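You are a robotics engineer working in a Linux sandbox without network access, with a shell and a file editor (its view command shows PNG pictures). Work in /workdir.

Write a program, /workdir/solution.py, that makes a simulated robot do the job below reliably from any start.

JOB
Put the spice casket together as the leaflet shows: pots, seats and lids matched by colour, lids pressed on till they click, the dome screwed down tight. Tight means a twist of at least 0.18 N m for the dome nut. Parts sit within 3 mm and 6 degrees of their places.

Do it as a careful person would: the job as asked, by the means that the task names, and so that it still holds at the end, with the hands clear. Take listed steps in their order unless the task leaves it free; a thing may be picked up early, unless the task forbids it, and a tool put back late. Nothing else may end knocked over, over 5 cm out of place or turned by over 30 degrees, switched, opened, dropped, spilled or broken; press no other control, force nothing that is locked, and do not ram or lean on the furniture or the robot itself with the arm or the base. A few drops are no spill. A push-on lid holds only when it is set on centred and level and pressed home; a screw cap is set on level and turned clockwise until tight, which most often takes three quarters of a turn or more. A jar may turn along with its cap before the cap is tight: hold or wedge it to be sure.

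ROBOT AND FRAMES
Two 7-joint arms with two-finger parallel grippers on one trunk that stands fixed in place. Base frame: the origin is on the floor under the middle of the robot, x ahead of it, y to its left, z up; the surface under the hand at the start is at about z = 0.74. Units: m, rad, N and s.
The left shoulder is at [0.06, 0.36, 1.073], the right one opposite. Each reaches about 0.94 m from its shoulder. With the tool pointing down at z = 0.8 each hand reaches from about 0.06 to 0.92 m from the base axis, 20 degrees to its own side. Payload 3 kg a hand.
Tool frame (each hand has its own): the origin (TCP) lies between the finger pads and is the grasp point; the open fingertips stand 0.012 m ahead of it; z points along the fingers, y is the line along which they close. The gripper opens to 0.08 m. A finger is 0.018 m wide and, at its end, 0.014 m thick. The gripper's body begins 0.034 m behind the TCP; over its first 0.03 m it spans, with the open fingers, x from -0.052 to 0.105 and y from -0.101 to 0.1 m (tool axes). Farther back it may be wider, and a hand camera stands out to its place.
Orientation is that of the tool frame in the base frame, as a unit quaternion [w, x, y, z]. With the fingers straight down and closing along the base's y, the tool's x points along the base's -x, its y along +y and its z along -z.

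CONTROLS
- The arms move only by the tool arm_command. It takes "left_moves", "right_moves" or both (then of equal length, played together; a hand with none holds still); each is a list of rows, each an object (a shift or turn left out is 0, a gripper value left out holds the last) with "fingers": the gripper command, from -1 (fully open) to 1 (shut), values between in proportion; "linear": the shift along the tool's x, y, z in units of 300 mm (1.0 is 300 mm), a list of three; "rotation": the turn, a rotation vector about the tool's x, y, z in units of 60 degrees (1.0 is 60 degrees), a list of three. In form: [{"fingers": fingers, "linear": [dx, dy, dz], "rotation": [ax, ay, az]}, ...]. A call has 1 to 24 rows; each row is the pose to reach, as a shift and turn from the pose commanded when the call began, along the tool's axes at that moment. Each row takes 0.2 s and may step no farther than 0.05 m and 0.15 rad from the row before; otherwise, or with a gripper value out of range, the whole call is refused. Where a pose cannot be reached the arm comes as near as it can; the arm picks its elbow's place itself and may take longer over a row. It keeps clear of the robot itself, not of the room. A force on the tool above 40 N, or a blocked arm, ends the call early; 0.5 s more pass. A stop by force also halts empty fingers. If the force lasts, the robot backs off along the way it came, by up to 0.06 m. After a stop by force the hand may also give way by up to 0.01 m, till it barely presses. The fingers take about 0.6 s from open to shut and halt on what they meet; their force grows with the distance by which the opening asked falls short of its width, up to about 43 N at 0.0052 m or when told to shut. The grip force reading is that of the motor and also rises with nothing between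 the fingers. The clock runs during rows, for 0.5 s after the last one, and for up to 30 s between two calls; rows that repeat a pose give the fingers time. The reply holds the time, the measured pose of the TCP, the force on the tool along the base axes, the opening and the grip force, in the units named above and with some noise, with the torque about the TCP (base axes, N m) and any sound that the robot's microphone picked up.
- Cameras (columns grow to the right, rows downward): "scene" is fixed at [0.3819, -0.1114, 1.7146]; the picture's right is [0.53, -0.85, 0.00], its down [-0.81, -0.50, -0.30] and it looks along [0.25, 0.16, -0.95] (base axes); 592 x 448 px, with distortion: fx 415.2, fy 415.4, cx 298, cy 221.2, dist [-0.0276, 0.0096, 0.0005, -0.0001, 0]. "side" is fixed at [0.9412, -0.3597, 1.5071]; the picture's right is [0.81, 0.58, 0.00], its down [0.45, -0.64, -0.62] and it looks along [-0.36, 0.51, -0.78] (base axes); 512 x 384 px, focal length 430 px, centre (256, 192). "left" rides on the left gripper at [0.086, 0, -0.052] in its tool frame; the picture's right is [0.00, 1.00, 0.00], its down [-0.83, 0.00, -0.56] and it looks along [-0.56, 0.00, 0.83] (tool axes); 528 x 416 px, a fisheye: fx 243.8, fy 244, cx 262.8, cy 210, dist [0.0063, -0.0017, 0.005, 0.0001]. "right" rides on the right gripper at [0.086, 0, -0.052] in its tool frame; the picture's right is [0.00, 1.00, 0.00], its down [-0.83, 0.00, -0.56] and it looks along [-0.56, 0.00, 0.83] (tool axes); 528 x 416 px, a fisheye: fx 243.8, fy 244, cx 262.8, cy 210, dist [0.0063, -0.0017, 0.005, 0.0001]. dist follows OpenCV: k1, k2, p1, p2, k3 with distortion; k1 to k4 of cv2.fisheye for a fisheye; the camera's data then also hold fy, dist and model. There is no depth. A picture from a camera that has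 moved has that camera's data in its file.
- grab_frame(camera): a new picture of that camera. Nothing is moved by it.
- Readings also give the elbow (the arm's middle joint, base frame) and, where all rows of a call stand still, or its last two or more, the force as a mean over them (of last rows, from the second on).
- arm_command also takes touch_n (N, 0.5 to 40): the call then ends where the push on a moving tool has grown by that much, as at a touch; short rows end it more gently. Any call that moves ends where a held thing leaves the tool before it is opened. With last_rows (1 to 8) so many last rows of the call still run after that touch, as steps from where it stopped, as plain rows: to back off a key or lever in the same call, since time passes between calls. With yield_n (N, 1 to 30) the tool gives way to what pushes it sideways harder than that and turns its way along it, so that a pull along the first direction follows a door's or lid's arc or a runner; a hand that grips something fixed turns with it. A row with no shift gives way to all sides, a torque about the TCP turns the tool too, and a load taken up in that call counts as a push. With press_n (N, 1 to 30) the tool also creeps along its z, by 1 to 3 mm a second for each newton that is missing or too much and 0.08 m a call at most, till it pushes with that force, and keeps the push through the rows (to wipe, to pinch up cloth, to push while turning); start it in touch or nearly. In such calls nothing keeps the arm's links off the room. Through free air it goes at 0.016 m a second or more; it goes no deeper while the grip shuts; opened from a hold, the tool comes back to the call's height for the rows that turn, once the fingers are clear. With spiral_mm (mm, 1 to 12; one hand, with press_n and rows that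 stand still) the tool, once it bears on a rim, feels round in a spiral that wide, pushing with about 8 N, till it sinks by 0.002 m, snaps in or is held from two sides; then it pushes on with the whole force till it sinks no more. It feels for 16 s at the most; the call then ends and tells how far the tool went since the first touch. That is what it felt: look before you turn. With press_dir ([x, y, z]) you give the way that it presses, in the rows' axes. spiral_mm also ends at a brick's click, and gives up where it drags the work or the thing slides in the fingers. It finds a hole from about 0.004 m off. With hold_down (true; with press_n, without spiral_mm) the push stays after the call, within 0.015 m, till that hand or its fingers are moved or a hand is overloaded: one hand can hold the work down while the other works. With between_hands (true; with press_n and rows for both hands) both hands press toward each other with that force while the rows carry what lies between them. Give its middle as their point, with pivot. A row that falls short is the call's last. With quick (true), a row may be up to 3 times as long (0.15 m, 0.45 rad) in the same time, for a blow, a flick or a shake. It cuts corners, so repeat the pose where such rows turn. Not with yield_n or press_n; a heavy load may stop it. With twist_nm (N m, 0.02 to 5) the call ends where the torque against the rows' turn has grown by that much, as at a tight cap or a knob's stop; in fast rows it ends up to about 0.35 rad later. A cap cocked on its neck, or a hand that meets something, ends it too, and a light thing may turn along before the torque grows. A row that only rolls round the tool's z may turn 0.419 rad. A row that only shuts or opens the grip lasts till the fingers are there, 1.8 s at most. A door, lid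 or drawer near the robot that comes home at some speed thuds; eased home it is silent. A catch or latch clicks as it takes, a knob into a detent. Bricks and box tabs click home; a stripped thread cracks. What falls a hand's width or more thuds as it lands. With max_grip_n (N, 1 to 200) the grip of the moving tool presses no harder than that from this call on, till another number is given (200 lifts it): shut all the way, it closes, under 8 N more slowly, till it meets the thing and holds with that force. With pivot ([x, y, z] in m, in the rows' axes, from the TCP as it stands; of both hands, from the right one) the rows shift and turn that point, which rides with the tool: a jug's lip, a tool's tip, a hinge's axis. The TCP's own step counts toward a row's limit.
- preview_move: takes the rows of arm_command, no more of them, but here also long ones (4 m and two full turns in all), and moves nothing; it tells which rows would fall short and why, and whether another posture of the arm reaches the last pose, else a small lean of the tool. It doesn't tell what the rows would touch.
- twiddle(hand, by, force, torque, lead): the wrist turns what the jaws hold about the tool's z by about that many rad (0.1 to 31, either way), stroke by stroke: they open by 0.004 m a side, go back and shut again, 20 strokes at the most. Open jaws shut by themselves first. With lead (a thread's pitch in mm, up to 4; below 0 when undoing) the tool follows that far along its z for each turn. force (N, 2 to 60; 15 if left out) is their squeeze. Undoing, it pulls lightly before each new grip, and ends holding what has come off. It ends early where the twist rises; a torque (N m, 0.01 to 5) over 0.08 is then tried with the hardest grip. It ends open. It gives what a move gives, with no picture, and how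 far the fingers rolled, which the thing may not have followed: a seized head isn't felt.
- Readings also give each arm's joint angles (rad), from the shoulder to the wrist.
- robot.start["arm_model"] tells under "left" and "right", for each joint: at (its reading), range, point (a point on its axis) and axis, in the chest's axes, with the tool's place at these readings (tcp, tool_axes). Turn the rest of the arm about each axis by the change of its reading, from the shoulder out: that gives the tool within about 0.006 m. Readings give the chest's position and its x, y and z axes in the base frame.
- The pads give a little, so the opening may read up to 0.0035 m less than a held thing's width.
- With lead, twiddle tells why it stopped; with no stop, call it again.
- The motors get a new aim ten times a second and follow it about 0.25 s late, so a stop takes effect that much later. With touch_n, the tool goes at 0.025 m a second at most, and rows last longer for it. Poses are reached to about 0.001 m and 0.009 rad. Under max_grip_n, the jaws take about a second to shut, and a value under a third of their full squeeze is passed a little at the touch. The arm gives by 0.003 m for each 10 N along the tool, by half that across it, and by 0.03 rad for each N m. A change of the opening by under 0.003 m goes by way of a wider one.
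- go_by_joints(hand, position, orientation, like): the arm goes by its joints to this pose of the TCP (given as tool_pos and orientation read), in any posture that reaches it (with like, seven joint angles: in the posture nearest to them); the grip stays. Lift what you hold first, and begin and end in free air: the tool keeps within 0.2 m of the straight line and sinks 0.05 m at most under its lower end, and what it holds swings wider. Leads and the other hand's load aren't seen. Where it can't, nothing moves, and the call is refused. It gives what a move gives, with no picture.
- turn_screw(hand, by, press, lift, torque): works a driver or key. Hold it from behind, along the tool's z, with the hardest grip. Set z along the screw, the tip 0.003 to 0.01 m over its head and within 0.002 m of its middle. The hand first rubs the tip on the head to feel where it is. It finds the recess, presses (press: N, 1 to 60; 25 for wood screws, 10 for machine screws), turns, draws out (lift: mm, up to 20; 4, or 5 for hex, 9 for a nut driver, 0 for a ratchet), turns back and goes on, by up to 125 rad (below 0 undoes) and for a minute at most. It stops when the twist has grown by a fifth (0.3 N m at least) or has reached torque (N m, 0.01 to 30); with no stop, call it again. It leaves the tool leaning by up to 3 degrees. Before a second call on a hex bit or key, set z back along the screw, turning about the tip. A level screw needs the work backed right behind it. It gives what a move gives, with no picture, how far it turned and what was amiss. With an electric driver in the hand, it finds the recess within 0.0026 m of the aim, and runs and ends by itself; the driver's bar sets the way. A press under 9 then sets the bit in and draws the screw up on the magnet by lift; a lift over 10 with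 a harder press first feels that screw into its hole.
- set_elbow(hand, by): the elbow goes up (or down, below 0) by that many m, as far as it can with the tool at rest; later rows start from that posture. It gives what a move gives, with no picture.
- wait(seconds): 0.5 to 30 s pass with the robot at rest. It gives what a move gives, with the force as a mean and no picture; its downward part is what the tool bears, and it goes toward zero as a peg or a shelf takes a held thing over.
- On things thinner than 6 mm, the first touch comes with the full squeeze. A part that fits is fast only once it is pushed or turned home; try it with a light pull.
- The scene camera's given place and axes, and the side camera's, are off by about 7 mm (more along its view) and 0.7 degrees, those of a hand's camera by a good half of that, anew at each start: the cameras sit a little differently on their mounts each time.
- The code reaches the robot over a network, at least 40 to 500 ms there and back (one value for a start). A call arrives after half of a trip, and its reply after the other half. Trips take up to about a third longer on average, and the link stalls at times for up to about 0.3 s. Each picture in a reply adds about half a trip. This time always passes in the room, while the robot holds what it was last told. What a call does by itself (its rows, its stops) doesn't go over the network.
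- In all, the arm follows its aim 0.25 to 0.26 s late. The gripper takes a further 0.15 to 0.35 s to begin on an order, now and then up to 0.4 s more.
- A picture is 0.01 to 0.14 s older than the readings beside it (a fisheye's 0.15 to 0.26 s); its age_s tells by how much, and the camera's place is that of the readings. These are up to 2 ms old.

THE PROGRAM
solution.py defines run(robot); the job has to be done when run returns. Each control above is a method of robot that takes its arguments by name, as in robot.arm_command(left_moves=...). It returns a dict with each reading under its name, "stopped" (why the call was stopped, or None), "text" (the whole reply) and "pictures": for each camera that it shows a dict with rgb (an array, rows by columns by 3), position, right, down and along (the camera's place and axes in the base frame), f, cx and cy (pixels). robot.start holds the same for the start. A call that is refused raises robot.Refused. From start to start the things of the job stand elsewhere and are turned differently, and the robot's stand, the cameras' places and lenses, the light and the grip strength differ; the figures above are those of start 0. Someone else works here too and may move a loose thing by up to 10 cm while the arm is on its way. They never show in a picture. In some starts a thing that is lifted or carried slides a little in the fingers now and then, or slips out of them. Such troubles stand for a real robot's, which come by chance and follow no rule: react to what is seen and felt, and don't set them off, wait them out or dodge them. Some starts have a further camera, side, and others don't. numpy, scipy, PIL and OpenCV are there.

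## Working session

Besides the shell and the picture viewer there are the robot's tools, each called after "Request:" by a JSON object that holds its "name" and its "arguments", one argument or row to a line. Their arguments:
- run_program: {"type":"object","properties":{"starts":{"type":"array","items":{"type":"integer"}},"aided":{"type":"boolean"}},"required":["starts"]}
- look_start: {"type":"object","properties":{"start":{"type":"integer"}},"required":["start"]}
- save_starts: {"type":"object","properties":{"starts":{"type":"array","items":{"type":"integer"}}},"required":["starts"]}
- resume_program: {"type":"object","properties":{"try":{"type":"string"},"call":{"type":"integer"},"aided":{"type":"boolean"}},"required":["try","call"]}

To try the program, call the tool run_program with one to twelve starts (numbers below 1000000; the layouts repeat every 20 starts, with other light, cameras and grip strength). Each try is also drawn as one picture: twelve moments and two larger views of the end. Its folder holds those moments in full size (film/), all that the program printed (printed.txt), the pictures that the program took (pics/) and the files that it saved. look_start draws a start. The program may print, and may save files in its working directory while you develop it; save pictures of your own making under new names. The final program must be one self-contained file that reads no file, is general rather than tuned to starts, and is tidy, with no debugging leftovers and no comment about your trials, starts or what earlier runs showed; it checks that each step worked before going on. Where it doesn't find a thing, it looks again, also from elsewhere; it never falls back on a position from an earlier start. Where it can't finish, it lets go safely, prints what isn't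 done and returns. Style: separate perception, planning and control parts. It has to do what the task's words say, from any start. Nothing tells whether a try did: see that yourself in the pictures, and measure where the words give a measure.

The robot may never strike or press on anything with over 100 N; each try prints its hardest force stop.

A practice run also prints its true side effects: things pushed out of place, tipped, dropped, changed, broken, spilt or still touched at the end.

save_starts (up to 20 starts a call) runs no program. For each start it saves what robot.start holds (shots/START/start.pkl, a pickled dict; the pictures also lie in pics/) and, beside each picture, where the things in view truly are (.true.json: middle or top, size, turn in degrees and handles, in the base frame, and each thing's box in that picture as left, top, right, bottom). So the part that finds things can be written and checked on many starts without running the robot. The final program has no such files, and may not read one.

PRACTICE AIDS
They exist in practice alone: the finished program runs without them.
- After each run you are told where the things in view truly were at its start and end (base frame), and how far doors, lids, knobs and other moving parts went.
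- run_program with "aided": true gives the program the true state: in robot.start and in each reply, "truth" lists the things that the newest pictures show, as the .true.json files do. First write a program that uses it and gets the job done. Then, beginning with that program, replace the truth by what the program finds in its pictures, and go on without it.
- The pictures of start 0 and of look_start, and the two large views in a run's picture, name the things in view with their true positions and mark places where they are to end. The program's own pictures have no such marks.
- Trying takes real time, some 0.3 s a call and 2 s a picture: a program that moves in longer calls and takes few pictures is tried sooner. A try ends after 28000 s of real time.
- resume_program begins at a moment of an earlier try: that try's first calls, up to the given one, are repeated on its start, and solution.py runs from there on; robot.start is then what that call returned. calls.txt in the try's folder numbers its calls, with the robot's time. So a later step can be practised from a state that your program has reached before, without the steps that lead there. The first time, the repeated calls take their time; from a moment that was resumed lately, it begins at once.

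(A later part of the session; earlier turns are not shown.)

```bash
cd /workdir && ls && wc -l src/*.py dev/tail.py && cat src/a_head.py
```

```text
data
dev
mk.sh
mont.py
pics
pr.sh
runs
sheet.py
shots
solution.py
src
start0
tab.py
v
  240 src/a_head.py
  302 src/b_see.py
  154 src/b_sef.py
   96 src/b_seg.py
  278 src/c_plan.py
  433 src/d_act.py
   62 dev/tail.py
 1565 total
"""Assemble the spice casket: pots into their seats, lids onto the pots, dome on, nut tight.

The file has four parts: the shapes of the kit and the hand, perception, planning and control.
Lengths are in metres and angles in radians unless a name or a comment says otherwise.
"""
import copy
from dataclasses import dataclass
from typing import NamedTuple

import cv2
import numpy as np
from scipy import ndimage
from scipy.spatial import cKDTree
from scipy.spatial.transform import Rotation

# ======================================================================================
# Geometry: helpers, the kit's shapes and the hand's shape
# ======================================================================================

UP = np.array([0.0, 0.0, 1.0])
WOOD, BOARD, BRASS, RED, GREEN, BLUE, WHITE, GREY, MIRROR = range(9)
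COLOURS = {"red": RED, "green": GREEN, "blue": BLUE, "white": WHITE}


def unit(v):
    v = np.asarray(v, float)
    return v / (np.linalg.norm(v, axis=-1, keepdims=True) + 1e-12)


def turn(rotation_vector):
    return Rotation.from_rotvec(rotation_vector).as_matrix()


def rotvec(matrix):
    return Rotation.from_matrix(matrix).as_rotvec()


def swing(a, b):
    """The shortest rotation that takes direction a to direction b."""
    normal = np.cross(a, b)
    sine = np.linalg.norm(normal)
    if sine < 1e-9:
        normal = np.cross(a, np.eye(3)[np.argmin(np.abs(a))])
    return turn(unit(normal) * np.arctan2(sine, a @ b))


def angle_between(a, b):
    return np.arccos(np.clip(a @ b, -1, 1))


def heading(angle):
    """The level unit vector (or vectors) at this angle from the base's x."""
    return np.stack([np.cos(angle), np.sin(angle), np.zeros_like(angle, float)], -1)


def bearing(v):
    return np.arctan2(v[..., 1], v[..., 0])


def wrap(angle):
    return (angle + np.pi) % (2 * np.pi) - np.pi


def ramp(x, zero, one):
    return np.clip((x - zero) / (one - zero), 0, 1)


class Piece:
    """A surface of revolution; each row is (radius mm, height mm, material up to the next row)."""

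    def __init__(self, rows):
        rows = np.array(rows, float)
        self.r, self.z = rows[:, 0] / 1000, rows[:, 1] / 1000
        self.material = rows[:-1, 2].astype(int)
        self.offset = np.zeros(3)
        self.middle = UP * (self.z.min() + self.z.max()) / 2
        self.extent = np.hypot(self.r, self.z - self.middle[2]).max()

    def shifted(self, offset):
        piece = copy.copy(self)
        piece.offset, piece.middle = self.offset + offset, self.middle + offset
        return piece


def pot_piece(paint):
    return Piece([(0, 0.3, BRASS), (21.8, 0.3, BRASS), (21.8, 9.8, paint), (21.8, 27.7, BRASS), (22, 38, BRASS),
                  (19.3, 38, BRASS), (19.3, 2, BRASS), (0, 2, BRASS)])


def lid_piece(paint):
    return Piece([(0, 0.7, BRASS), (18.4, 0.7, BRASS), (19, 6.3, BRASS), (22, 6.3, BRASS), (22, 7.8, BRASS),
                  (20, 8.4, paint), (5.7, 9.3, MIRROR), (6.8, 20.3, BRASS), (4.4, 22.2, BRASS), (0, 23, BRASS)])


def seat_piece(paint):
    return Piece([(25, 4.6, paint), (25.4, 12.1, paint), (23, 12.1, paint), (23, 5, paint), (0, 5, paint)])


DISH_PIECE = Piece([(0, 0.8, BRASS), (76.6, 0.8, BRASS), (77, 10.2, BRASS), (70, 10.2, BRASS), (69.8, 21.5, BRASS),
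                    (67.5, 22, BRASS), (67.5, 4.6, BRASS), (0, 4.6, BRASS)])
POST_PIECE = Piece([(3.9, 4.6, MIRROR), (3.9, 100, GREY), (3.9, 109, GREY), (3, 110, GREY), (0, 110, GREY)])
DOME_PIECE = Piece([(72, 0.4, BRASS), (76.8, 0.4, BRASS), (76.8, 3, GREY), (75, 38.7, GREY), (70.3, 50.8, GREY),
                    (58.2, 61.2, GREY), (41.5, 67.5, GREY), (14.3, 71.6, BRASS), (13.3, 87, BRASS), (15, 87.2, BRASS),
                    (15.1, 89, BRASS), (5, 89, MIRROR), (5, 72, MIRROR)])
NUT_PIECE = Piece([(0, 0.2, BRASS), (9.4, 0.2, BRASS), (10, 3, BRASS), (13.9, 5.8, BRASS), (13.6, 18.3, BRASS),
                   (3, 24, BRASS), (3.9, 26.2, BRASS), (0, 30, BRASS)])

SEAT_ANGLE = {"red": 0.0, "green": np.pi / 2, "blue": np.pi, "white": -np.pi / 2}
SEAT_CIRCLE = 0.040
SEAT_FLOOR = 0.005      # a seated pot's foot over the dish's foot
LID_HOME = 0.032        # a home lid's foot over its pot's foot
DOME_HOME = 0.0105      # the seated dome's foot over the dish's foot
POST_TOP = 0.110
NUT_HOME = 0.0997       # the tight nut's foot over the dish's foot
BOARD_THICKNESS = 0.012
BOARD_RIM = 0.005       # the wooden rim round the board's blue top
TABLE = 0.74            # each arm's heights are shifted so that the table, as it sees it, lies here

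POTS, LIDS = ([f"{colour} {kind}" for colour in COLOURS] for kind in ("pot", "lid"))
STEPS = [POTS, LIDS, ["dome"], ["nut"]]
PARTS = ["dish", "dome", *POTS, *LIDS, "nut"]


def seat_offset(colour):
    return SEAT_CIRCLE * heading(SEAT_ANGLE[colour])


def home_offset(name):
    """Where a part's foot belongs, in the dish's frame."""
    colour, _, kind = name.rpartition(" ")
    height = {"pot": SEAT_FLOOR, "lid": SEAT_FLOOR + LID_HOME, "dome": DOME_HOME, "nut": NUT_HOME, "post": 0}[kind]
    return UP * height + (seat_offset(colour) if colour else 0)


def pieces_of(kind, colour):
    if kind == "dish":
        return [DISH_PIECE, POST_PIECE] + [seat_piece(COLOURS[c]).shifted(seat_offset(c)) for c in COLOURS]
    if kind in ("pot", "lid"):
        return [(pot_piece if kind == "pot" else lid_piece)(COLOURS[colour])]
    return [{"dome": DOME_PIECE, "nut": NUT_PIECE, "post": POST_PIECE}[kind]]


class Thing:
    """A part of the kit at a pose: `foot` is the middle of its underside, `axes` its frame."""

    def __init__(self, name, foot=(0, 0, 0), axes=np.eye(3)):
        self.name = name
        self.colour, _, self.kind = name.rpartition(" ")
        self.pieces = pieces_of(self.kind, self.colour)
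        self.radius = max(p.r.max() for p in self.pieces)
        self.height = max(p.z.max() for p in self.pieces)
        self.foot, self.axes = np.array(foot, float), axes
        self.covered = False    # true of the dish once the dome is on it
        self.support = 0.0      # the share of its outline that the pictures bore out

    def at(self, foot, axes=None):
        moved = copy.copy(self)
        moved.foot, moved.axes = np.array(foot, float), self.axes if axes is None else axes
        return moved

    def point(self, local):
        return self.foot + np.asarray(local) @ self.axes.T

    @property
    def axis(self):
        return self.axes[:, 2]

    @property
    def middle(self):
        return self.foot + self.axis * self.height / 2

    @property
    def tilt(self):
        return angle_between(self.axis, UP)

    def upright(self, foot):
        return self.at(foot, swing(self.axis, UP) @ self.axes)

    def surface(self, step=0.004):
        """Points spread over the whole surface."""
        points = []
        for piece in self.pieces:
            along = np.r_[0, np.cumsum(np.hypot(np.diff(piece.r), np.diff(piece.z)))]
            for s in np.union1d(along, np.arange(0, along[-1], step)):
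                r, z = np.interp(s, along, piece.r), np.interp(s, along, piece.z)
                ring = heading(np.linspace(0, 2 * np.pi, 2 + int(2 * np.pi * r / step), endpoint=False))
                points.append(piece.offset + r * ring + z * UP)
        return self.point(np.vstack(points))


class Pose(NamedTuple):
    """A pose of a tool, or an array of them. A `grip` is a held thing, given in the tool's frame."""
    place: np.ndarray
    axes: np.ndarray

    def raised(self, height):
        return Pose(self.place + UP * height, self.axes)

    def shifted(self, local):
        return Pose(self.place + self.axes @ np.asarray(local, float), self.axes)

    def turned(self, rotation, pivot):
        return Pose(pivot + rotation @ (self.place - pivot), rotation @ self.axes)

    def grip_on(self, thing):
        return thing.at((thing.foot - self.place) @ self.axes, self.axes.T @ thing.axes)

    def carrying(self, grip):
        return grip.at(self.place + self.axes @ grip.foot, self.axes @ grip.axes)

    def each(self):
        return [Pose(*pose) for pose in zip(*self)]


def hand_axes(yaw, pitch):
    """Fingers down and camera toward the robot, then pitched (camera down) and turned about the vertical."""
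    return turn(np.multiply.outer(yaw, UP)) @ turn([0, -pitch, 0]) @ np.diag([-1.0, 1.0, -1.0])


CAMERA_PLACE = np.array([0.086, 0.0, -0.052])      # in the tool's frame
CAMERA_ALONG = unit([-0.5627, 0.0, 0.8266])
FULL_OPENING = 0.08


def finger_boxes(opening):
    """Both fingers as boxes (lowest corner, highest corner) in the tool's frame."""
    half = opening / 2
    one = [((-0.009, half, -0.012), (0.009, half + 0.0145, 0.012)),
           ((-0.010, half + 0.008, -0.021), (0.010, half + 0.023, -0.010)),
           ((-0.011, half + 0.014, -0.036), (0.011, half + 0.030, -0.019))]
    other = [((lo[0], -hi[1], lo[2]), (hi[0], -lo[1], hi[2])) for lo, hi in one]
    return np.array(one + other)


BODY_BOXES = np.array([((-0.021, -0.102, -0.060), (0.021, 0.102, -0.034)),      # palm
                       ((-0.032, -0.102, -0.105), (0.032, 0.102, -0.055)),
                       ((-0.053, -0.017, -0.085), (-0.028, 0.017, -0.044)),     # plug box
                       ((0.025, -0.008, -0.103), (0.085, 0.008, -0.075)),       # camera stalk
                       ((0.074, -0.018, -0.090), (0.110, 0.018, -0.048)),       # camera
                       ((-0.060, -0.060, -0.270), (0.060, 0.060, -0.100))])     # wrist
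```

```bash
cd /workdir && cat src/d_act.py
```

```text
# ======================================================================================
# Control
# ======================================================================================

class Trouble(Exception):
    """A step did not go as planned."""


class OutOfReach(Trouble):
    """The arm cannot take the planned pose; nothing has moved."""


class Arm:
    """Moves one arm and reads its senses. All moves start from the measured pose."""

    def __init__(self, robot, readings, side):
        self.robot, self.readings, self.side = robot, readings, side
        self.reach = Reach(side, robot.start)
        self.calibration = None
        self.heard = ""

    def read(self, name):
        return np.array(self.readings[f"{self.side}_{name}"], float)

    @property
    def rise(self):
        return self.calibration.rise if self.calibration else 0.0

    @property
    def pose(self):
        axes = Rotation.from_quat(np.roll(self.read("orientation"), -1)).as_matrix()
        return Pose(self.read("tool_pos") - UP * self.rise, axes)

    def _rows(self, poses, opening=None):
        place, axes = self.pose
        fingers = {} if opening is None else {"fingers": 1 - 2 * opening / FULL_OPENING}
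        return {f"{self.side}_moves": [{"linear": ((pose.place - place) @ axes / 0.3).tolist(),
                                        "rotation": (rotvec(axes.T @ pose.axes) * 3 / np.pi).tolist(), **fingers}
                                       for pose in poses]}

    def send(self, poses, opening=None, **options):
        """Run up to 24 rows; gives the reason if they were stopped."""
        reply = self.robot.arm_command(**self._rows(poses, opening), **options)
        self.readings.update(reply)
        self.heard += reply["text"].partition("heard")[2]
        return reply["stopped"]

    def can_follow(self, poses):
        chosen = np.unique(np.linspace(0, len(poses) - 1, 24).round().astype(int))
        return "fall short" not in self.robot.preview_move(**self._rows([poses[i] for i in chosen]))["text"]

    def follow(self, poses, opening=None):
        for first in range(0, len(poses), 24):
            part = poses[first:first + 24]
            stopped = self.send(part, opening)
            if stopped:
                raise Trouble(f"the {self.side} arm was stopped: {stopped}")
            if np.linalg.norm(self.pose.place - part[-1].place) > 0.008:
                self.reach.refused.append(poses[-1])
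                raise Trouble(f"the {self.side} arm fell short")

    def settle(self, goal, point=(0, 0, 0)):
        """Go straight to the goal and correct until this point of the tool is where it belongs."""
        for _ in range(5):
            self.follow(line(self.pose, goal, step=0.02) + [goal])
            pose = self.pose
            if (np.linalg.norm(pose.shifted(point).place - goal.shifted(point).place) < 0.0005
                    and np.linalg.norm(rotvec(pose.axes.T @ goal.axes)) < 0.008):
                break

    def feel(self, shift, force, step=0.003):
        """Shift the tool slowly; tells whether it met something that pushed back with this force."""
        pose = self.pose
        step = max(step, np.linalg.norm(shift) / 23.5)
        return bool(self.send(line(pose, Pose(pose.place + shift, pose.axes), step=step), touch_n=force))

    def lift(self, height):
        self.follow(line(self.pose, self.pose.raised(height), step=0.02))

    def ease_off(self):
        """Take the arm's spring out of a downward push."""
        push = self.read("force")[2]
        if push > 2:
            self.send([self.pose.raised(0.0004 * (push - 1))])

    def open(self, opening):
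        self.send([self.pose] * 2, opening)

    def shut(self, squeeze):
        self.send([self.pose] * 2, 0.0, max_grip_n=squeeze)

    def look(self):
        self.readings.update(self.robot.wait(seconds=0.5))
        picture = self.robot.grab_frame(camera=self.side)["pictures"][self.side]
        view = View(picture, self.pose.raised(self.rise), float(self.read("width")))
        return view.develop(self.calibration) if self.calibration else view

    def spare_roll(self, way):
        """How far the last joint lets the tool turn about its z: clockwise from above for way 1, else back."""
        low, high = self.reach.roll_range
        roll = self.read("joint angles")[6]
        return (high - roll if way * self.reach.sign > 0 else roll - low) - 0.3

    def roll(self, angle, step, pivot=None, **options):
        """Turn about the tool's z, by 24 steps at most; gives the reason if the turn was stopped."""
        pose = self.pose
        count = int(np.clip(np.ceil(abs(angle) / step), 1, 24))
        angles = np.sign(angle) * np.minimum(step * np.arange(1, count + 1), abs(angle))
        pivot = pose.place if pivot is None else pivot
        return self.send([pose.turned(turn(a * pose.axes[:, 2]), pivot) for a in angles], **options)


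class Assembler:
    """Does the job step by step, checks each step and tries again where one went wrong."""

    def __init__(self, robot):
        readings = dict(robot.start)
        self.arms = {side: Arm(robot, readings, side) for side in ("left", "right")}
        self.arm = None         # the arm at work; the other one is parked
        self.grip = None        # the part that it holds
        self.scene = self.planner = None

    # ------------------------------------------------------------ getting about

    def go(self, goal, opening=None, then=()):
        """Travel to the goal, if the arm can also do the poses that are to follow it."""
        arm = self.arm
        if self.planner:
            way = self.planner.way(arm.side, arm.pose, goal, max(opening or 0, arm.read("width")), self.grip)
        else:
            way = line(arm.pose, goal, arm.reach.twist(arm.pose, goal))
        if not arm.can_follow(way + list(then)):
            arm.reach.refused += [goal, *then]
            raise OutOfReach(f"the {arm.side} arm cannot get there")
        arm.follow(way, opening)

    def park(self):
        if self.arm:
            self.go(sided_pose(self.arm.side, *PARK), FULL_OPENING)
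            self.arm = None

    def use(self, side):
        if self.arm is not self.arms[side]:
            self.park()
            self.arm = self.arms[side]

    # ------------------------------------------------------------ looking

    def views_from(self, poses):
        for pose in poses:
            try:
                self.go(pose, FULL_OPENING)
            except OutOfReach:
                continue
            yield self.arm.look()

    def survey(self):
        """Find the board, calibrate both hand cameras and find everything on the table."""
        self.use("right")
        self.use("left")
        board, overviews = None, []
        for view in self.views_from(sided_pose("left", *row) for row in OVERVIEWS):
            overviews.append(view.develop(Calibration(np.zeros(6), 0.0, board_colour([view]))))
            board = find_board(overviews)
            if board:
                break
        else:
            raise Trouble("the work board is not to be seen")
        views = []
        for side, earlier in (("left", overviews), ("right", [])):
            self.use(side)
            own = earlier + list(self.views_from(survey_poses(side, self.arm.reach, board)))
            self.arm.calibration = calibrate(own)
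            views += [view.develop(self.arm.calibration) for view in own]
        self.scene = Scene(find_board(views) or board)
        self.scene.observe(views)
        self.scene.clutter = find_clutter(views, self.scene.others(None), self.scene.board)
        self.planner = Planner(self.scene, {side: arm.reach for side, arm in self.arms.items()})

    def look_for(self, names):
        """Look round, with one hand and then the other, until the places of these things are known."""
        first = self.arm.side if self.arm else "left"
        for side in sorted(self.arms, key=lambda side: side != first):
            if not set(names) & set(self.scene.missing()):
                return
            self.use(side)
            views = []
            for view in self.views_from(survey_poses(side, self.arm.reach, self.scene.board)):
                views.append(view)
                if len(views) % 2 == 0:
                    self.scene.observe(views)
                    if not set(names) & set(self.scene.missing()):
                        return
        raise Trouble("not found: " + ", ".join(set(names) & set(self.scene.missing())))

    def look_aside(self, target):
        """A second picture of the target, from another direction than the hand's present one."""
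        choice = self.planner.viewpoint(self.arm.side, target, 0.2, unlike=self.arm.pose)
        return list(self.views_from([choice.pose] if choice.pose else []))

    def look_while_holding(self, closely=None):
        """Check the grip and the table in one picture."""
        view = self.arm.look()
        self.check_hold()
        self.grip = self.scene.regard_grip(view, self.grip)
        if self.scene.held.support < 0.6 * FOUND:
            raise Trouble(f"the {self.grip.name} does not lie in the hand as it should")
        self.scene.observe([view], closely)
        return view

    # ------------------------------------------------------------ taking and putting down

    def holds(self, kind):
        return abs(self.arm.read("width") - HANDLING[kind].width) < 0.003

    def check_hold(self):
        if not self.holds(self.grip.kind):
            raise Trouble(f"the {self.grip.name} has slipped from the fingers")

    def take(self, choice):
        """Look at the part from close by and take it; tells whether it was still where it was expected."""
        name, scene = choice.name, self.scene
        expected, hover = scene.loose[name], hover_of(choice.pose)
        handling = HANDLING[expected.kind]
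        self.use(choice.side)
        arm, views = self.arm, []
        if expected.tilt > 0.03:
            aside = self.planner.viewpoint(arm.side, expected.middle, 0.17, unlike=hover)
            views += self.views_from([aside.pose] if aside.pose else [])
        self.go(hover, handling.opening, then=[choice.pose])
        scene.observe(views + [arm.look()], closely=name)
        thing = scene.loose.get(name)
        if not thing or np.linalg.norm(thing.middle - expected.middle) > 0.006 or angle_between(thing.axis, expected.axis) > 0.2:
            return False

        grip = choice.pose.grip_on(expected)
        goal = poses_holding(grip, thing.at(thing.foot, swing(expected.axis, thing.axis) @ expected.axes), [0.0]).each()[0]
        arm.settle(goal.shifted([0, 0, -0.026]))
        if arm.feel(goal.place - arm.pose.place, 5, step=0.005):
            raise Trouble(f"the hand met something beside the {name}")
        arm.shut(handling.squeeze)
        if not self.holds(thing.kind):
            raise Trouble(f"the fingers did not close on the {name}")
        grip = arm.pose.grip_on(scene.loose.pop(name))
        self.grip = grip.at(grip.foot * [1, 0, 1], swing(grip.axis, unit(grip.axis * [1, 0, 1])) @ grip.axes)
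        scene.held = arm.pose.carrying(self.grip)
        return True

    def let_go(self):
        """Open the fingers and rise from the part; gives the part as it was left."""
        self.arm.ease_off()
        thing = self.arm.pose.carrying(self.grip)
        self.grip = self.scene.held = None
        self.arm.open(HANDLING[thing.kind].opening)
        self.arm.lift(0.03)
        return thing

    def put_down(self, goal):
        """Stand the held part on the board or the table."""
        arm, place = self.arm, goal.carrying(self.grip)
        self.go(goal.raised(0.025), then=[goal])
        self.look_while_holding()
        goal = poses_holding(self.grip, place, np.arange(-0.2, 0.21, 0.01))
        goal = max(goal.each(), key=lambda pose: np.trace(pose.axes.T @ arm.pose.axes))
        arm.settle(goal.raised(0.008), self.grip.foot)
        touched = arm.feel(-UP * 0.022, 4)
        self.check_hold()
        if not touched or abs(arm.pose.carrying(self.grip).foot[2] - place.foot[2]) > 0.005:
            arm.lift(0.02)
            raise Trouble(f"the {place.name} did not come to stand")
        self.scene.loose[place.name] = self.let_go()
        arm.lift(HOVER - 0.03)
        self.scene.observe([arm.look()], closely=place.name)

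    def set_aside(self):
        if self.grip.kind == "dish":
            goal = poses_holding(self.grip, self.dish_spot, [0.0]).each()[0]
        else:
            goal = self.planner.resting_place(self.arm.side, self.grip, self.arm.pose).pose
        if not goal:
            raise Trouble(f"there is no room for the {self.grip.name}")
        self.put_down(goal)

    # ------------------------------------------------------------ putting a part in

    def line_up(self):
        """Bring the held part over the casket and look at both; gives the pose that puts the part in."""
        name, scene, arm = self.grip.name, self.scene, self.arm
        for _ in range(8):
            if "dish" not in scene.loose or self.planner.dish_spot() is not scene.loose["dish"]:
                raise Trouble("the dish is no longer where it was")
            choice = self.planner.placings(self.grip, near=arm.pose)[arm.side]
            if choice.cost > 9:
                raise Trouble(f"the {name} cannot be put in with this grip")
            lookout = lookout_of(choice.pose, self.grip.kind, scene.loose["dish"])
            if not scene.held.support or not near(lookout, arm.pose):
                try:
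                    self.go(lookout, then=[choice.pose.raised(0.1), choice.pose])
                except OutOfReach:
                    continue
                view = self.look_while_holding(closely="dish")
                continue
            home = scene.home_of(name)
            base = {"lid": f"{self.grip.colour} pot", "nut": "post"}.get(self.grip.kind)
            shift = scene.regard_fitted(base, [view]).foot - scene.home_of(base).foot if base else 0
            return Pose(choice.pose.place + shift, choice.pose.axes), home.at(home.foot + shift)
        raise Trouble(f"no way was found to put the {name} in")

    def height_over(self, home):
        self.check_hold()
        return (self.arm.pose.carrying(self.grip).foot - home.foot)[2]

    def lower_in(self, goal, home):
        """Lower the held part until it bears; tells whether it went in rather than onto an edge."""
        arm, handling = self.arm, HANDLING[self.grip.kind]
        self.go(goal.raised(handling.entry + 0.02))
        arm.settle(goal.raised(handling.entry + 0.004), self.grip.foot)
        arm.feel(-UP * (handling.entry - handling.bearing + 0.012), 4)
        return -0.004 < self.height_over(home) - handling.bearing < min((handling.entry - handling.bearing) / 2, 0.004)

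    def press_home(self):
        """Press the lid until it clicks."""
        for force in (12, 10):
            if "snap" not in self.arm.heard:
                self.arm.feel(-UP * 0.012, force, step=0.0015)
        return "snap" in self.arm.heard

    def screw_tight(self, home):
        """Turn the nut clockwise, stroke by stroke, until the twist shows that it is tight."""
        arm, handling = self.arm, HANDLING["nut"]
        tight = False
        for stroke in range(20):
            axis = arm.pose.carrying(self.grip).foot
            if stroke:
                arm.ease_off()
                arm.open(handling.opening)
                level = arm.pose.place[2]
                arm.roll(-arm.spare_roll(-1), 0.38)
                arm.settle(Pose(np.r_[axis[:2], level], swing(arm.pose.axes[:, 2], -UP) @ arm.pose.axes))
                arm.shut(handling.squeeze)
                self.grip = self.grip.at(self.grip.foot * [0, 0, 1], np.diag([1.0, -1.0, -1.0]))
                axis = None
            else:
                arm.roll(-arm.spare_roll(-1), 0.12, axis, press_n=3)
            if tight:
                if arm.roll(0.9, 0.04, twist_nm=0.28, press_n=8):
                    return True
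            while arm.spare_roll(1) > 0.1 and not tight:
                late = self.height_over(home) < 0.0018
                step = 0.12 if late or not stroke else 0.35
                tight = bool(arm.roll(arm.spare_roll(1), step, axis, twist_nm=0.14, press_n=8 if late else 5))
            if tight and self.height_over(home) > 0.003:
                return False
        return False

    def put_in(self):
        """Put the held part into its place in the casket and see that it is there."""
        name, kind, arm, scene = self.grip.name, self.grip.kind, self.arm, self.scene
        for _ in range(4):
            scene.held.support = 0.0
            goal, home = self.line_up()
            arm.heard = ""
            done = self.lower_in(goal, home)
            if done and kind == "lid":
                done = self.press_home()
            if done and kind == "nut":
                done = self.screw_tight(home)
            if done:
                break
            arm.lift(HANDLING[kind].entry + 0.02)
        else:
            raise Trouble(f"the {name} does not go in")
        self.let_go()
        scene.fitted.append(name)
        self.go(lookout_of(goal, "nut" if kind == "dome" else kind, scene.loose["dish"]).raised(0.03 * (kind in ("dome", "nut"))))
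        views = [arm.look()]
        scene.observe(views, closely="dish")
        seen = scene.regard_fitted(name, views)
        if seen.support < 0.6 * FOUND or np.linalg.norm(seen.foot - scene.home_of(name).foot) > 0.0025:
            scene.fitted.remove(name)
            raise Trouble(f"the {name} is not in its place")
        print(f"{name}: in place")

    # ------------------------------------------------------------ the whole job

    def advance(self, names):
        """Deal with one of these parts, or with the dish if it has to be moved first."""
        self.look_for(["dish", *names])
        self.dish_spot = self.planner.dish_spot()
        if self.dish_spot is not self.scene.loose["dish"]:
            names = ["dish"]
        side = self.arm.side if self.arm else None
        choice = min((self.planner.grasp(name, side) for name in names), key=lambda choice: choice.cost)
        if not np.isfinite(choice.cost):
            raise Trouble("out of reach: " + ", ".join(names))
        if self.take(choice):
            self.put_in() if choice.direct else self.set_aside()

    def recover(self):
        """Get the hand empty and clear after a step that went wrong."""
        if self.grip and self.holds(self.grip.kind):
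            self.set_aside()
        elif self.arm:
            self.grip = self.scene.held = None
            if self.arm.pose.place[2] < TABLE + 0.16:
                self.arm.open(min(self.arm.read("width") + 0.012, FULL_OPENING))
                self.arm.lift(0.05)
            self.scene.observe([self.arm.look()])

    def run(self):
        self.survey()
        troubled = False
        for _ in range(60):
            names = next(filter(None, ([name for name in step if name not in self.scene.fitted] for step in STEPS)), None)
            if not names:
                break
            try:
                if troubled:
                    self.recover()
                    troubled = False
                self.advance(names)
            except OutOfReach:
                troubled = bool(self.grip)
            except Trouble as trouble:
                print(f"trouble: {trouble}")
                troubled = True
        self.park()


def run(robot):
    Assembler(robot).run()
```

```bash
cd /workdir && cat src/c_plan.py
```

```text
# ======================================================================================
# Planning
# ======================================================================================

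@dataclass(frozen=True)
class Handling:
    """How one kind of part is held and put in. Heights count from its foot or from its place in the casket."""
    tip_level: float        # how far down the part the fingertips go
    width: float            # the part's width there
    opening: float          # the fingers' opening on the way in and out
    squeeze: float          # N
    pitches: tuple          # the angles between hand and part at which it can be put in
    lookout: tuple          # where the dish lies in the tool's frame when the camera sees both it and the part
    entry: float            # the height at which a part that is off centre meets an edge
    bearing: float          # the height at which a centred part first bears


HANDLING = {"pot": Handling(0.022, 0.0437, 0.056, 25, (0, 0.2, -0.2, 0.35), (0.04, 0, 0.16), 0.007, 0),
            "lid": Handling(0.012, 0.0132, 0.026, 25, (0, 0.2, -0.2, 0.35), (0.04, 0, 0.15), 0.007, 0.002),
            "dome": Handling(0.075, 0.0292, 0.044, 200, (0,), (0.125, 0, 0.215), 0.029, 0),
            "nut": Handling(0.004, 0.0275, 0.040, 200, (0,), (0.005, 0, 0.17), 0.011, 0.0078),
            "dish": Handling(0.076, 0.0078, 0.026, 200, (), (), 0, 0)}
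GRASP_PITCHES = (0, 0.2, -0.2, 0.35, -0.35, 0.55, -0.55)
YAWS = np.arange(0, 2 * np.pi, np.pi / 24)
HOVER = 0.055           # how far back from a grasp the hand stops to look
RELAY_COST = 4.0        # of putting a part down on the way and taking it up again


def turning(a, b):
    """The angle between the attitudes of two poses."""
    return np.arccos(np.clip(((a.axes * b.axes).sum((-1, -2)) - 1) / 2, -1, 1))


def near(a, b):
    return (turning(a, b) < 0.2) & (np.linalg.norm(a.place - b.place, axis=-1) < 0.025)


class Reach:
    """What one arm can get to, from its link lengths and from the poses that it has refused."""
    WRIST_BACK, WRIST_ASIDE, UPPER_ARM, FOREARM, FOREARM_KINK = 0.207, 0.088, 0.327, 0.393, 0.211
    MOST_STRETCH = 0.705

    def __init__(self, side, start):
        model = start["arm_model"][side]
        self.shoulder = start["chest position"] + np.array(model["point"][0]) @ np.array(start["chest axes"])
        self.least_bend, self.roll_range = model["range"][5][0], model["range"][6]
        self.sign = -1 if side == "left" else 1
        self.refused = []

    def posture(self, pose):
        """The distance from shoulder to wrist, the wrist's bend and the last joint's angle from its middle."""
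        z = pose.axes[..., 2]
        out = pose.place - self.WRIST_BACK * z - self.shoulder
        aside = unit(out - (out * z).sum(-1, keepdims=True) * z)
        wrist = out - self.WRIST_ASIDE * aside
        stretch = np.linalg.norm(wrist, axis=-1)
        cosine = (stretch ** 2 + self.FOREARM ** 2 - self.UPPER_ARM ** 2) / (2 * stretch * self.FOREARM)
        forearm = np.arcsin(wrist[..., 2] / stretch) - np.arccos(np.clip(cosine, -1, 1)) - self.FOREARM_KINK
        bend = forearm - np.arctan2(z[..., 2], (z * heading(bearing(wrist))).sum(-1))
        roll = self.sign * np.arctan2((aside * pose.axes[..., 1]).sum(-1), -(aside * pose.axes[..., 0]).sum(-1))
        return stretch, bend, wrap(roll - np.mean(self.roll_range))

    def strain(self, pose):
        """0 for an easy pose, a few for one near the arm's limits, infinite beyond them."""
        stretch, bend, roll = self.posture(pose)
        spare_roll = np.ptp(self.roll_range) / 2 - np.abs(roll)
        possible = (stretch < self.MOST_STRETCH) & (stretch > 0.2) & (bend > self.least_bend) & (spare_roll > -0.15)
        for refused in self.refused:
            possible &= ~near(pose, refused)
        strain = ramp(stretch, 0.66, self.MOST_STRETCH) ** 2 + ramp(bend, 0.25, -0.5) + 3 * ramp(spare_roll, 0.4, -0.15) ** 2
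        return np.where(possible, strain, np.inf)

    def within(self, pose):
        """The pose, drawn toward the shoulder until the arm reaches it."""
        while self.posture(pose)[0] > 0.68:
            pose = Pose(pose.place - 0.01 * heading(bearing(pose.place - self.shoulder)), pose.axes)
        return pose

    def twist(self, start, goal):
        """The turn about the tool's z from start to goal that keeps the last joint within its range."""
        rest = (swing(start.axes[:, 2], goal.axes[:, 2]) @ start.axes).T @ goal.axes
        shortest = np.arctan2(rest[1, 0], rest[0, 0])
        wanted = self.sign * (self.posture(goal)[2] - self.posture(start)[2])
        return shortest + 2 * np.pi * np.round((wanted - shortest) / (2 * np.pi))


def line(start, goal, twist=None, step=0.04, turn_step=0.12):
    """Poses along the straight way from start to goal, the start left out."""
    lean = swing(start.axes[:, 2], goal.axes[:, 2])
    if twist is None:
        twist = rotvec((lean @ start.axes).T @ goal.axes)[2]
    lean, way = rotvec(lean), goal.place - start.place
    count = int(np.ceil(max(np.linalg.norm(way) / step, np.hypot(twist, np.linalg.norm(lean)) / turn_step, 1)))
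    return [Pose(start.place + share * way, turn(share * lean) @ start.axes @ turn(share * twist * UP))
            for share in np.arange(1, count + 1) / count]


def gaps(pose, boxes, points, board):
    """How far each box stays from the nearest of the points (0.02 at most), and from the floor."""
    local = (points - pose.place) @ pose.axes
    local = local[((local > boxes[:, 0].min(0) - 0.02) & (local < boxes[:, 1].max(0) + 0.02)).all(1)]
    beside = np.maximum(boxes[:, 0] - local[:, None], local[:, None] - boxes[:, 1]).max(-1).min(0, initial=0.02)
    corners = np.stack([boxes[:, corner, (0, 1, 2)] for corner in np.ndindex(2, 2, 2)]) @ pose.axes.T + pose.place
    return beside, (corners[..., 2] - board.floor(corners)).min()


def nominal_grip(name, pitch):
    """The grip that results from taking a part at this pitch."""
    thing = Thing(name)
    height = HANDLING[thing.kind].tip_level + 0.012 * np.cos(pitch) + 0.009 * abs(np.sin(pitch))
    return Pose(UP * height, hand_axes(0.0, pitch)).grip_on(thing)


def poses_holding(grip, thing, yaws=YAWS):
    """The tool's poses that bring the gripped part to where `thing` is, turned by each of the yaws."""
    axes = thing.axes @ turn(np.multiply.outer(yaws, UP)) @ grip.axes.T
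    return Pose(thing.foot - axes @ grip.foot, axes)


def hover_of(pose):
    return pose.shifted([0, 0, -HOVER])


def lookout_of(pose, kind, dish):
    return Pose(dish.foot - pose.axes @ HANDLING[kind].lookout, pose.axes)


@dataclass
class Choice:
    cost: float = np.inf
    side: str = None
    pose: Pose = None
    name: str = None
    direct: bool = False        # whether the part can go into the casket without being put down


class Planner:
    """Chooses arms, grasps, resting places and ways from what the scene holds."""

    def __init__(self, scene, reaches):
        self.scene, self.reaches = scene, reaches

    def _best(self, poses, stopover, opening, points, extra=0):
        """For each arm, the cheapest of the poses; it also has to reach the stopover that goes with it."""
        base = extra + np.arccos(np.clip(-poses.axes[:, 2, 2], -1, 1))
        costs = {side: base + np.maximum(reach.strain(poses), reach.strain(stopover))
                 for side, reach in self.reaches.items()}
        points = points[np.linalg.norm(points - poses.place.mean(0), axis=1) < 0.19]
        boxes, risks, best = np.r_[finger_boxes(opening), BODY_BOXES], {}, {}
        for side, cost in costs.items():
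            best[side] = Choice(side=side)
            for i in np.argsort(cost):
                if cost[i] >= best[side].cost:
                    break
                pose = Pose(poses.place[i], poses.axes[i])
                if i not in risks:
                    beside, above = gaps(pose, boxes, points, self.scene.board)
                    risks[i] = 2 * np.exp(-beside / 0.003).sum() + 10 * (beside.min() < 0.002) if above > 0.0015 else np.inf
                if cost[i] + risks[i] < best[side].cost:
                    best[side] = Choice(cost[i] + risks[i], side, pose)
        return best

    def placings(self, grip, points=None, extra=0, near=None):
        """For each arm, the best pose for putting a part into the casket with this grip."""
        poses = poses_holding(grip, self.scene.home_of(grip.name))
        if near:
            extra = extra + 0.3 * np.sqrt(turning(poses, near))
        points = self.scene.obstacles(without=grip.name) if points is None else points
        lookouts = lookout_of(poses, grip.kind, self.scene.loose["dish"])
        return self._best(poses, lookouts, HANDLING[grip.kind].opening, points, extra)

    def grasp(self, name, active_side):
        """The best way to take a loose part, with an eye to how it can then be put in."""
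        thing, points = self.scene.loose[name], self.scene.obstacles(without=name)
        handling = HANDLING[thing.kind]
        placings = {pitch: self.placings(nominal_grip(name, pitch), points, 5 * abs(pitch)) for pitch in handling.pitches}
        relay = RELAY_COST + min((c.cost for by_side in placings.values() for c in by_side.values()), default=0)
        options = []
        for pitch in GRASP_PITCHES:
            poses = poses_holding(nominal_grip(name, pitch), thing)
            for side, take in self._best(poses, hover_of(poses), handling.opening, points, abs(pitch)).items():
                put = placings[pitch][side].cost if pitch in placings else np.inf
                cost = take.cost + min(put, relay) + 0.3 * (side != active_side)
                options.append(Choice(cost, side, take.pose, name, put <= relay))
        return min(options, key=lambda option: option.cost)

    def _floor_spots(self, thing, margin, step):
        """Level spots for the thing on or near the board, and how far each is from everything else."""
        board = self.scene.board
        spots = board.surroundings(0.10, step).reshape(-1, 3)
        depth = board.depth(spots)
        spots = spots[(depth > margin) | (depth < -thing.radius - 0.003)]
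        points = self.scene.obstacles(without=thing.name)
        points = points[points[:, 2] > TABLE + BOARD_THICKNESS + 0.001]
        return spots, cKDTree(points[:, :2]).query(spots[:, :2])[0] - thing.radius

    def resting_place(self, side, grip, now):
        """Where this arm can stand the part it holds so that it is easy to take on to the casket."""
        spots, room = self._floor_spots(grip, grip.radius + 0.012, 0.01)
        beside_edge = np.minimum(np.abs(self.scene.board.depth(spots)) - grip.radius, 0.03)
        takers = [side]
        if "dish" in self.scene.loose:
            placings = self.placings(nominal_grip(grip.name, 0))
            takers = [min(placings.values(), key=lambda choice: choice.cost).side]
        ease = [self.reaches[s].posture(Pose(spots + UP * 0.03, hand_axes(0.0, 0)))[0] for s in (side, *takers)]
        cost = (4 * ramp(room, 0.09, 0) ** 2 + ramp(beside_edge, 0.03, 0) + 1.5 * np.linalg.norm(spots - now.place, axis=1)
                + ramp(ease[0], 0.66, 0.76) + 8 * ramp(ease[1], 0.65, 0.72) + np.where(room < 0.012, np.inf, 0))
        points, best = self.scene.obstacles(), Choice()
        for i in np.argsort(cost)[:40:4]:
            poses = poses_holding(grip, Thing(grip.name, spots[i]))
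            extra = cost[i] + 0.1 * turning(poses, now)
            choice = self._best(poses, poses.raised(HOVER), HANDLING[grip.kind].opening, points, extra)[side]
            best = min(best, choice, key=lambda c: c.cost)
        return best

    def dish_spot(self):
        """The nearest place where the dish stands level and firm and an arm gets to all of its seats."""
        dish = self.scene.loose["dish"]

        def reached(spot):
            rim = Pose(spot + UP * 0.04 + SEAT_CIRCLE * heading(YAWS), hand_axes(0.0, 0))
            return any(reach.posture(rim)[0].max() < reach.MOST_STRETCH - 0.005 for reach in self.reaches.values())

        if dish.tilt < 0.03 and not -dish.radius / 2 < self.scene.board.depth(dish.foot) < 0.030 and reached(dish.foot):
            return dish
        spots, room = self._floor_spots(dish, 0.038, 0.003)
        spots = spots[room > 0.004]
        spots = spots[np.argsort(np.linalg.norm((spots - dish.foot)[:, :2], axis=1))]
        return next((dish.upright(spot) for spot in spots if reached(spot)), dish)

    def viewpoint(self, side, target, distance, unlike=None):
        """A pose from which this arm's camera looks at the target, if possible from another side than `unlike`."""
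        axes = np.concatenate([hand_axes(YAWS, pitch) for pitch in (-0.3, 0, 0.3)])
        poses = Pose(target - axes @ (CAMERA_ALONG * distance + CAMERA_PLACE), axes)
        extra = 0
        if unlike is not None:
            apart = np.arccos(np.clip(axes @ CAMERA_ALONG @ (unlike.axes @ CAMERA_ALONG), -1, 1))
            extra = 4 * np.abs(apart - 0.7)
        return self._best(poses, poses, FULL_OPENING, self.scene.obstacles(), extra)[side]

    def way(self, side, start, goal, opening, grip=None):
        """Up, across at the lowest height that is clear, and down."""
        boxes = np.r_[finger_boxes(opening), BODY_BOXES]
        if grip:
            shape = grip.surface(0.01)
            boxes = np.r_[boxes, [(shape.min(0), shape.max(0))]]
        twist, points = self.reaches[side].twist(start, goal), self.scene.obstacles()
        for height in min(start.place[2], goal.place[2]) + np.arange(0, 0.25, 0.015):
            first, last = (pose.raised(max(height - pose.place[2], 0)) for pose in (start, goal))
            found = (gaps(pose, boxes, points, self.scene.board) for pose in [first] + line(first, last, twist, 0.02))
            if all(beside.min() > 0.012 and above > 0.02 for beside, above in found):
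                break
        up = line(start, first) if height > start.place[2] else []
        down = line(last, goal) if height > goal.place[2] else []
        return up + line(first, last, twist) + down


PARK = (0.40, 0.50, 1.08)
OVERVIEWS = [(0.50, 0.15, 1.08, 0.0, -0.3), (0.45, 0.35, 1.12, 0.0, 0.0), (0.45, -0.05, 1.12, 0.0, 0.0)]
SURVEY = [(-0.04, -0.18, 0.20, 1.3, -0.55), (0.01, -0.04, 0.17, 0.75, 0.35), (-0.08, 0.17, 0.18, 0.7, -0.55),
          (-0.18, -0.08, 0.17, 0.35, 0.25), (-0.08, -0.02, 0.17, -0.7, -0.55), (-0.01, 0.20, 0.18, -1.8, 0.3),
          (-0.02, -0.06, 0.17, -1.9, 0.35), (0.0, 0.02, 0.24, -2.2, -0.5)]
SURVEY_ASIDE = {"left": 0.10, "right": -0.22}


def sided_pose(side, x, y, z, yaw=0.0, pitch=0.0):
    """A pose given for the left hand; the right hand gets its mirror image."""
    mirror = 1 if side == "left" else -1
    return Pose(np.array([x, mirror * y, z]), hand_axes(mirror * yaw, pitch))


def survey_poses(side, reach, board):
    """Poses over this arm's end of the board that look at it from many sides."""
    centre = board.centre + [0, SURVEY_ASIDE[side], 0]
    poses = [sided_pose(side, *row) for row in SURVEY]
    return [reach.within(Pose(centre + pose.place, pose.axes)) for pose in poses]
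```

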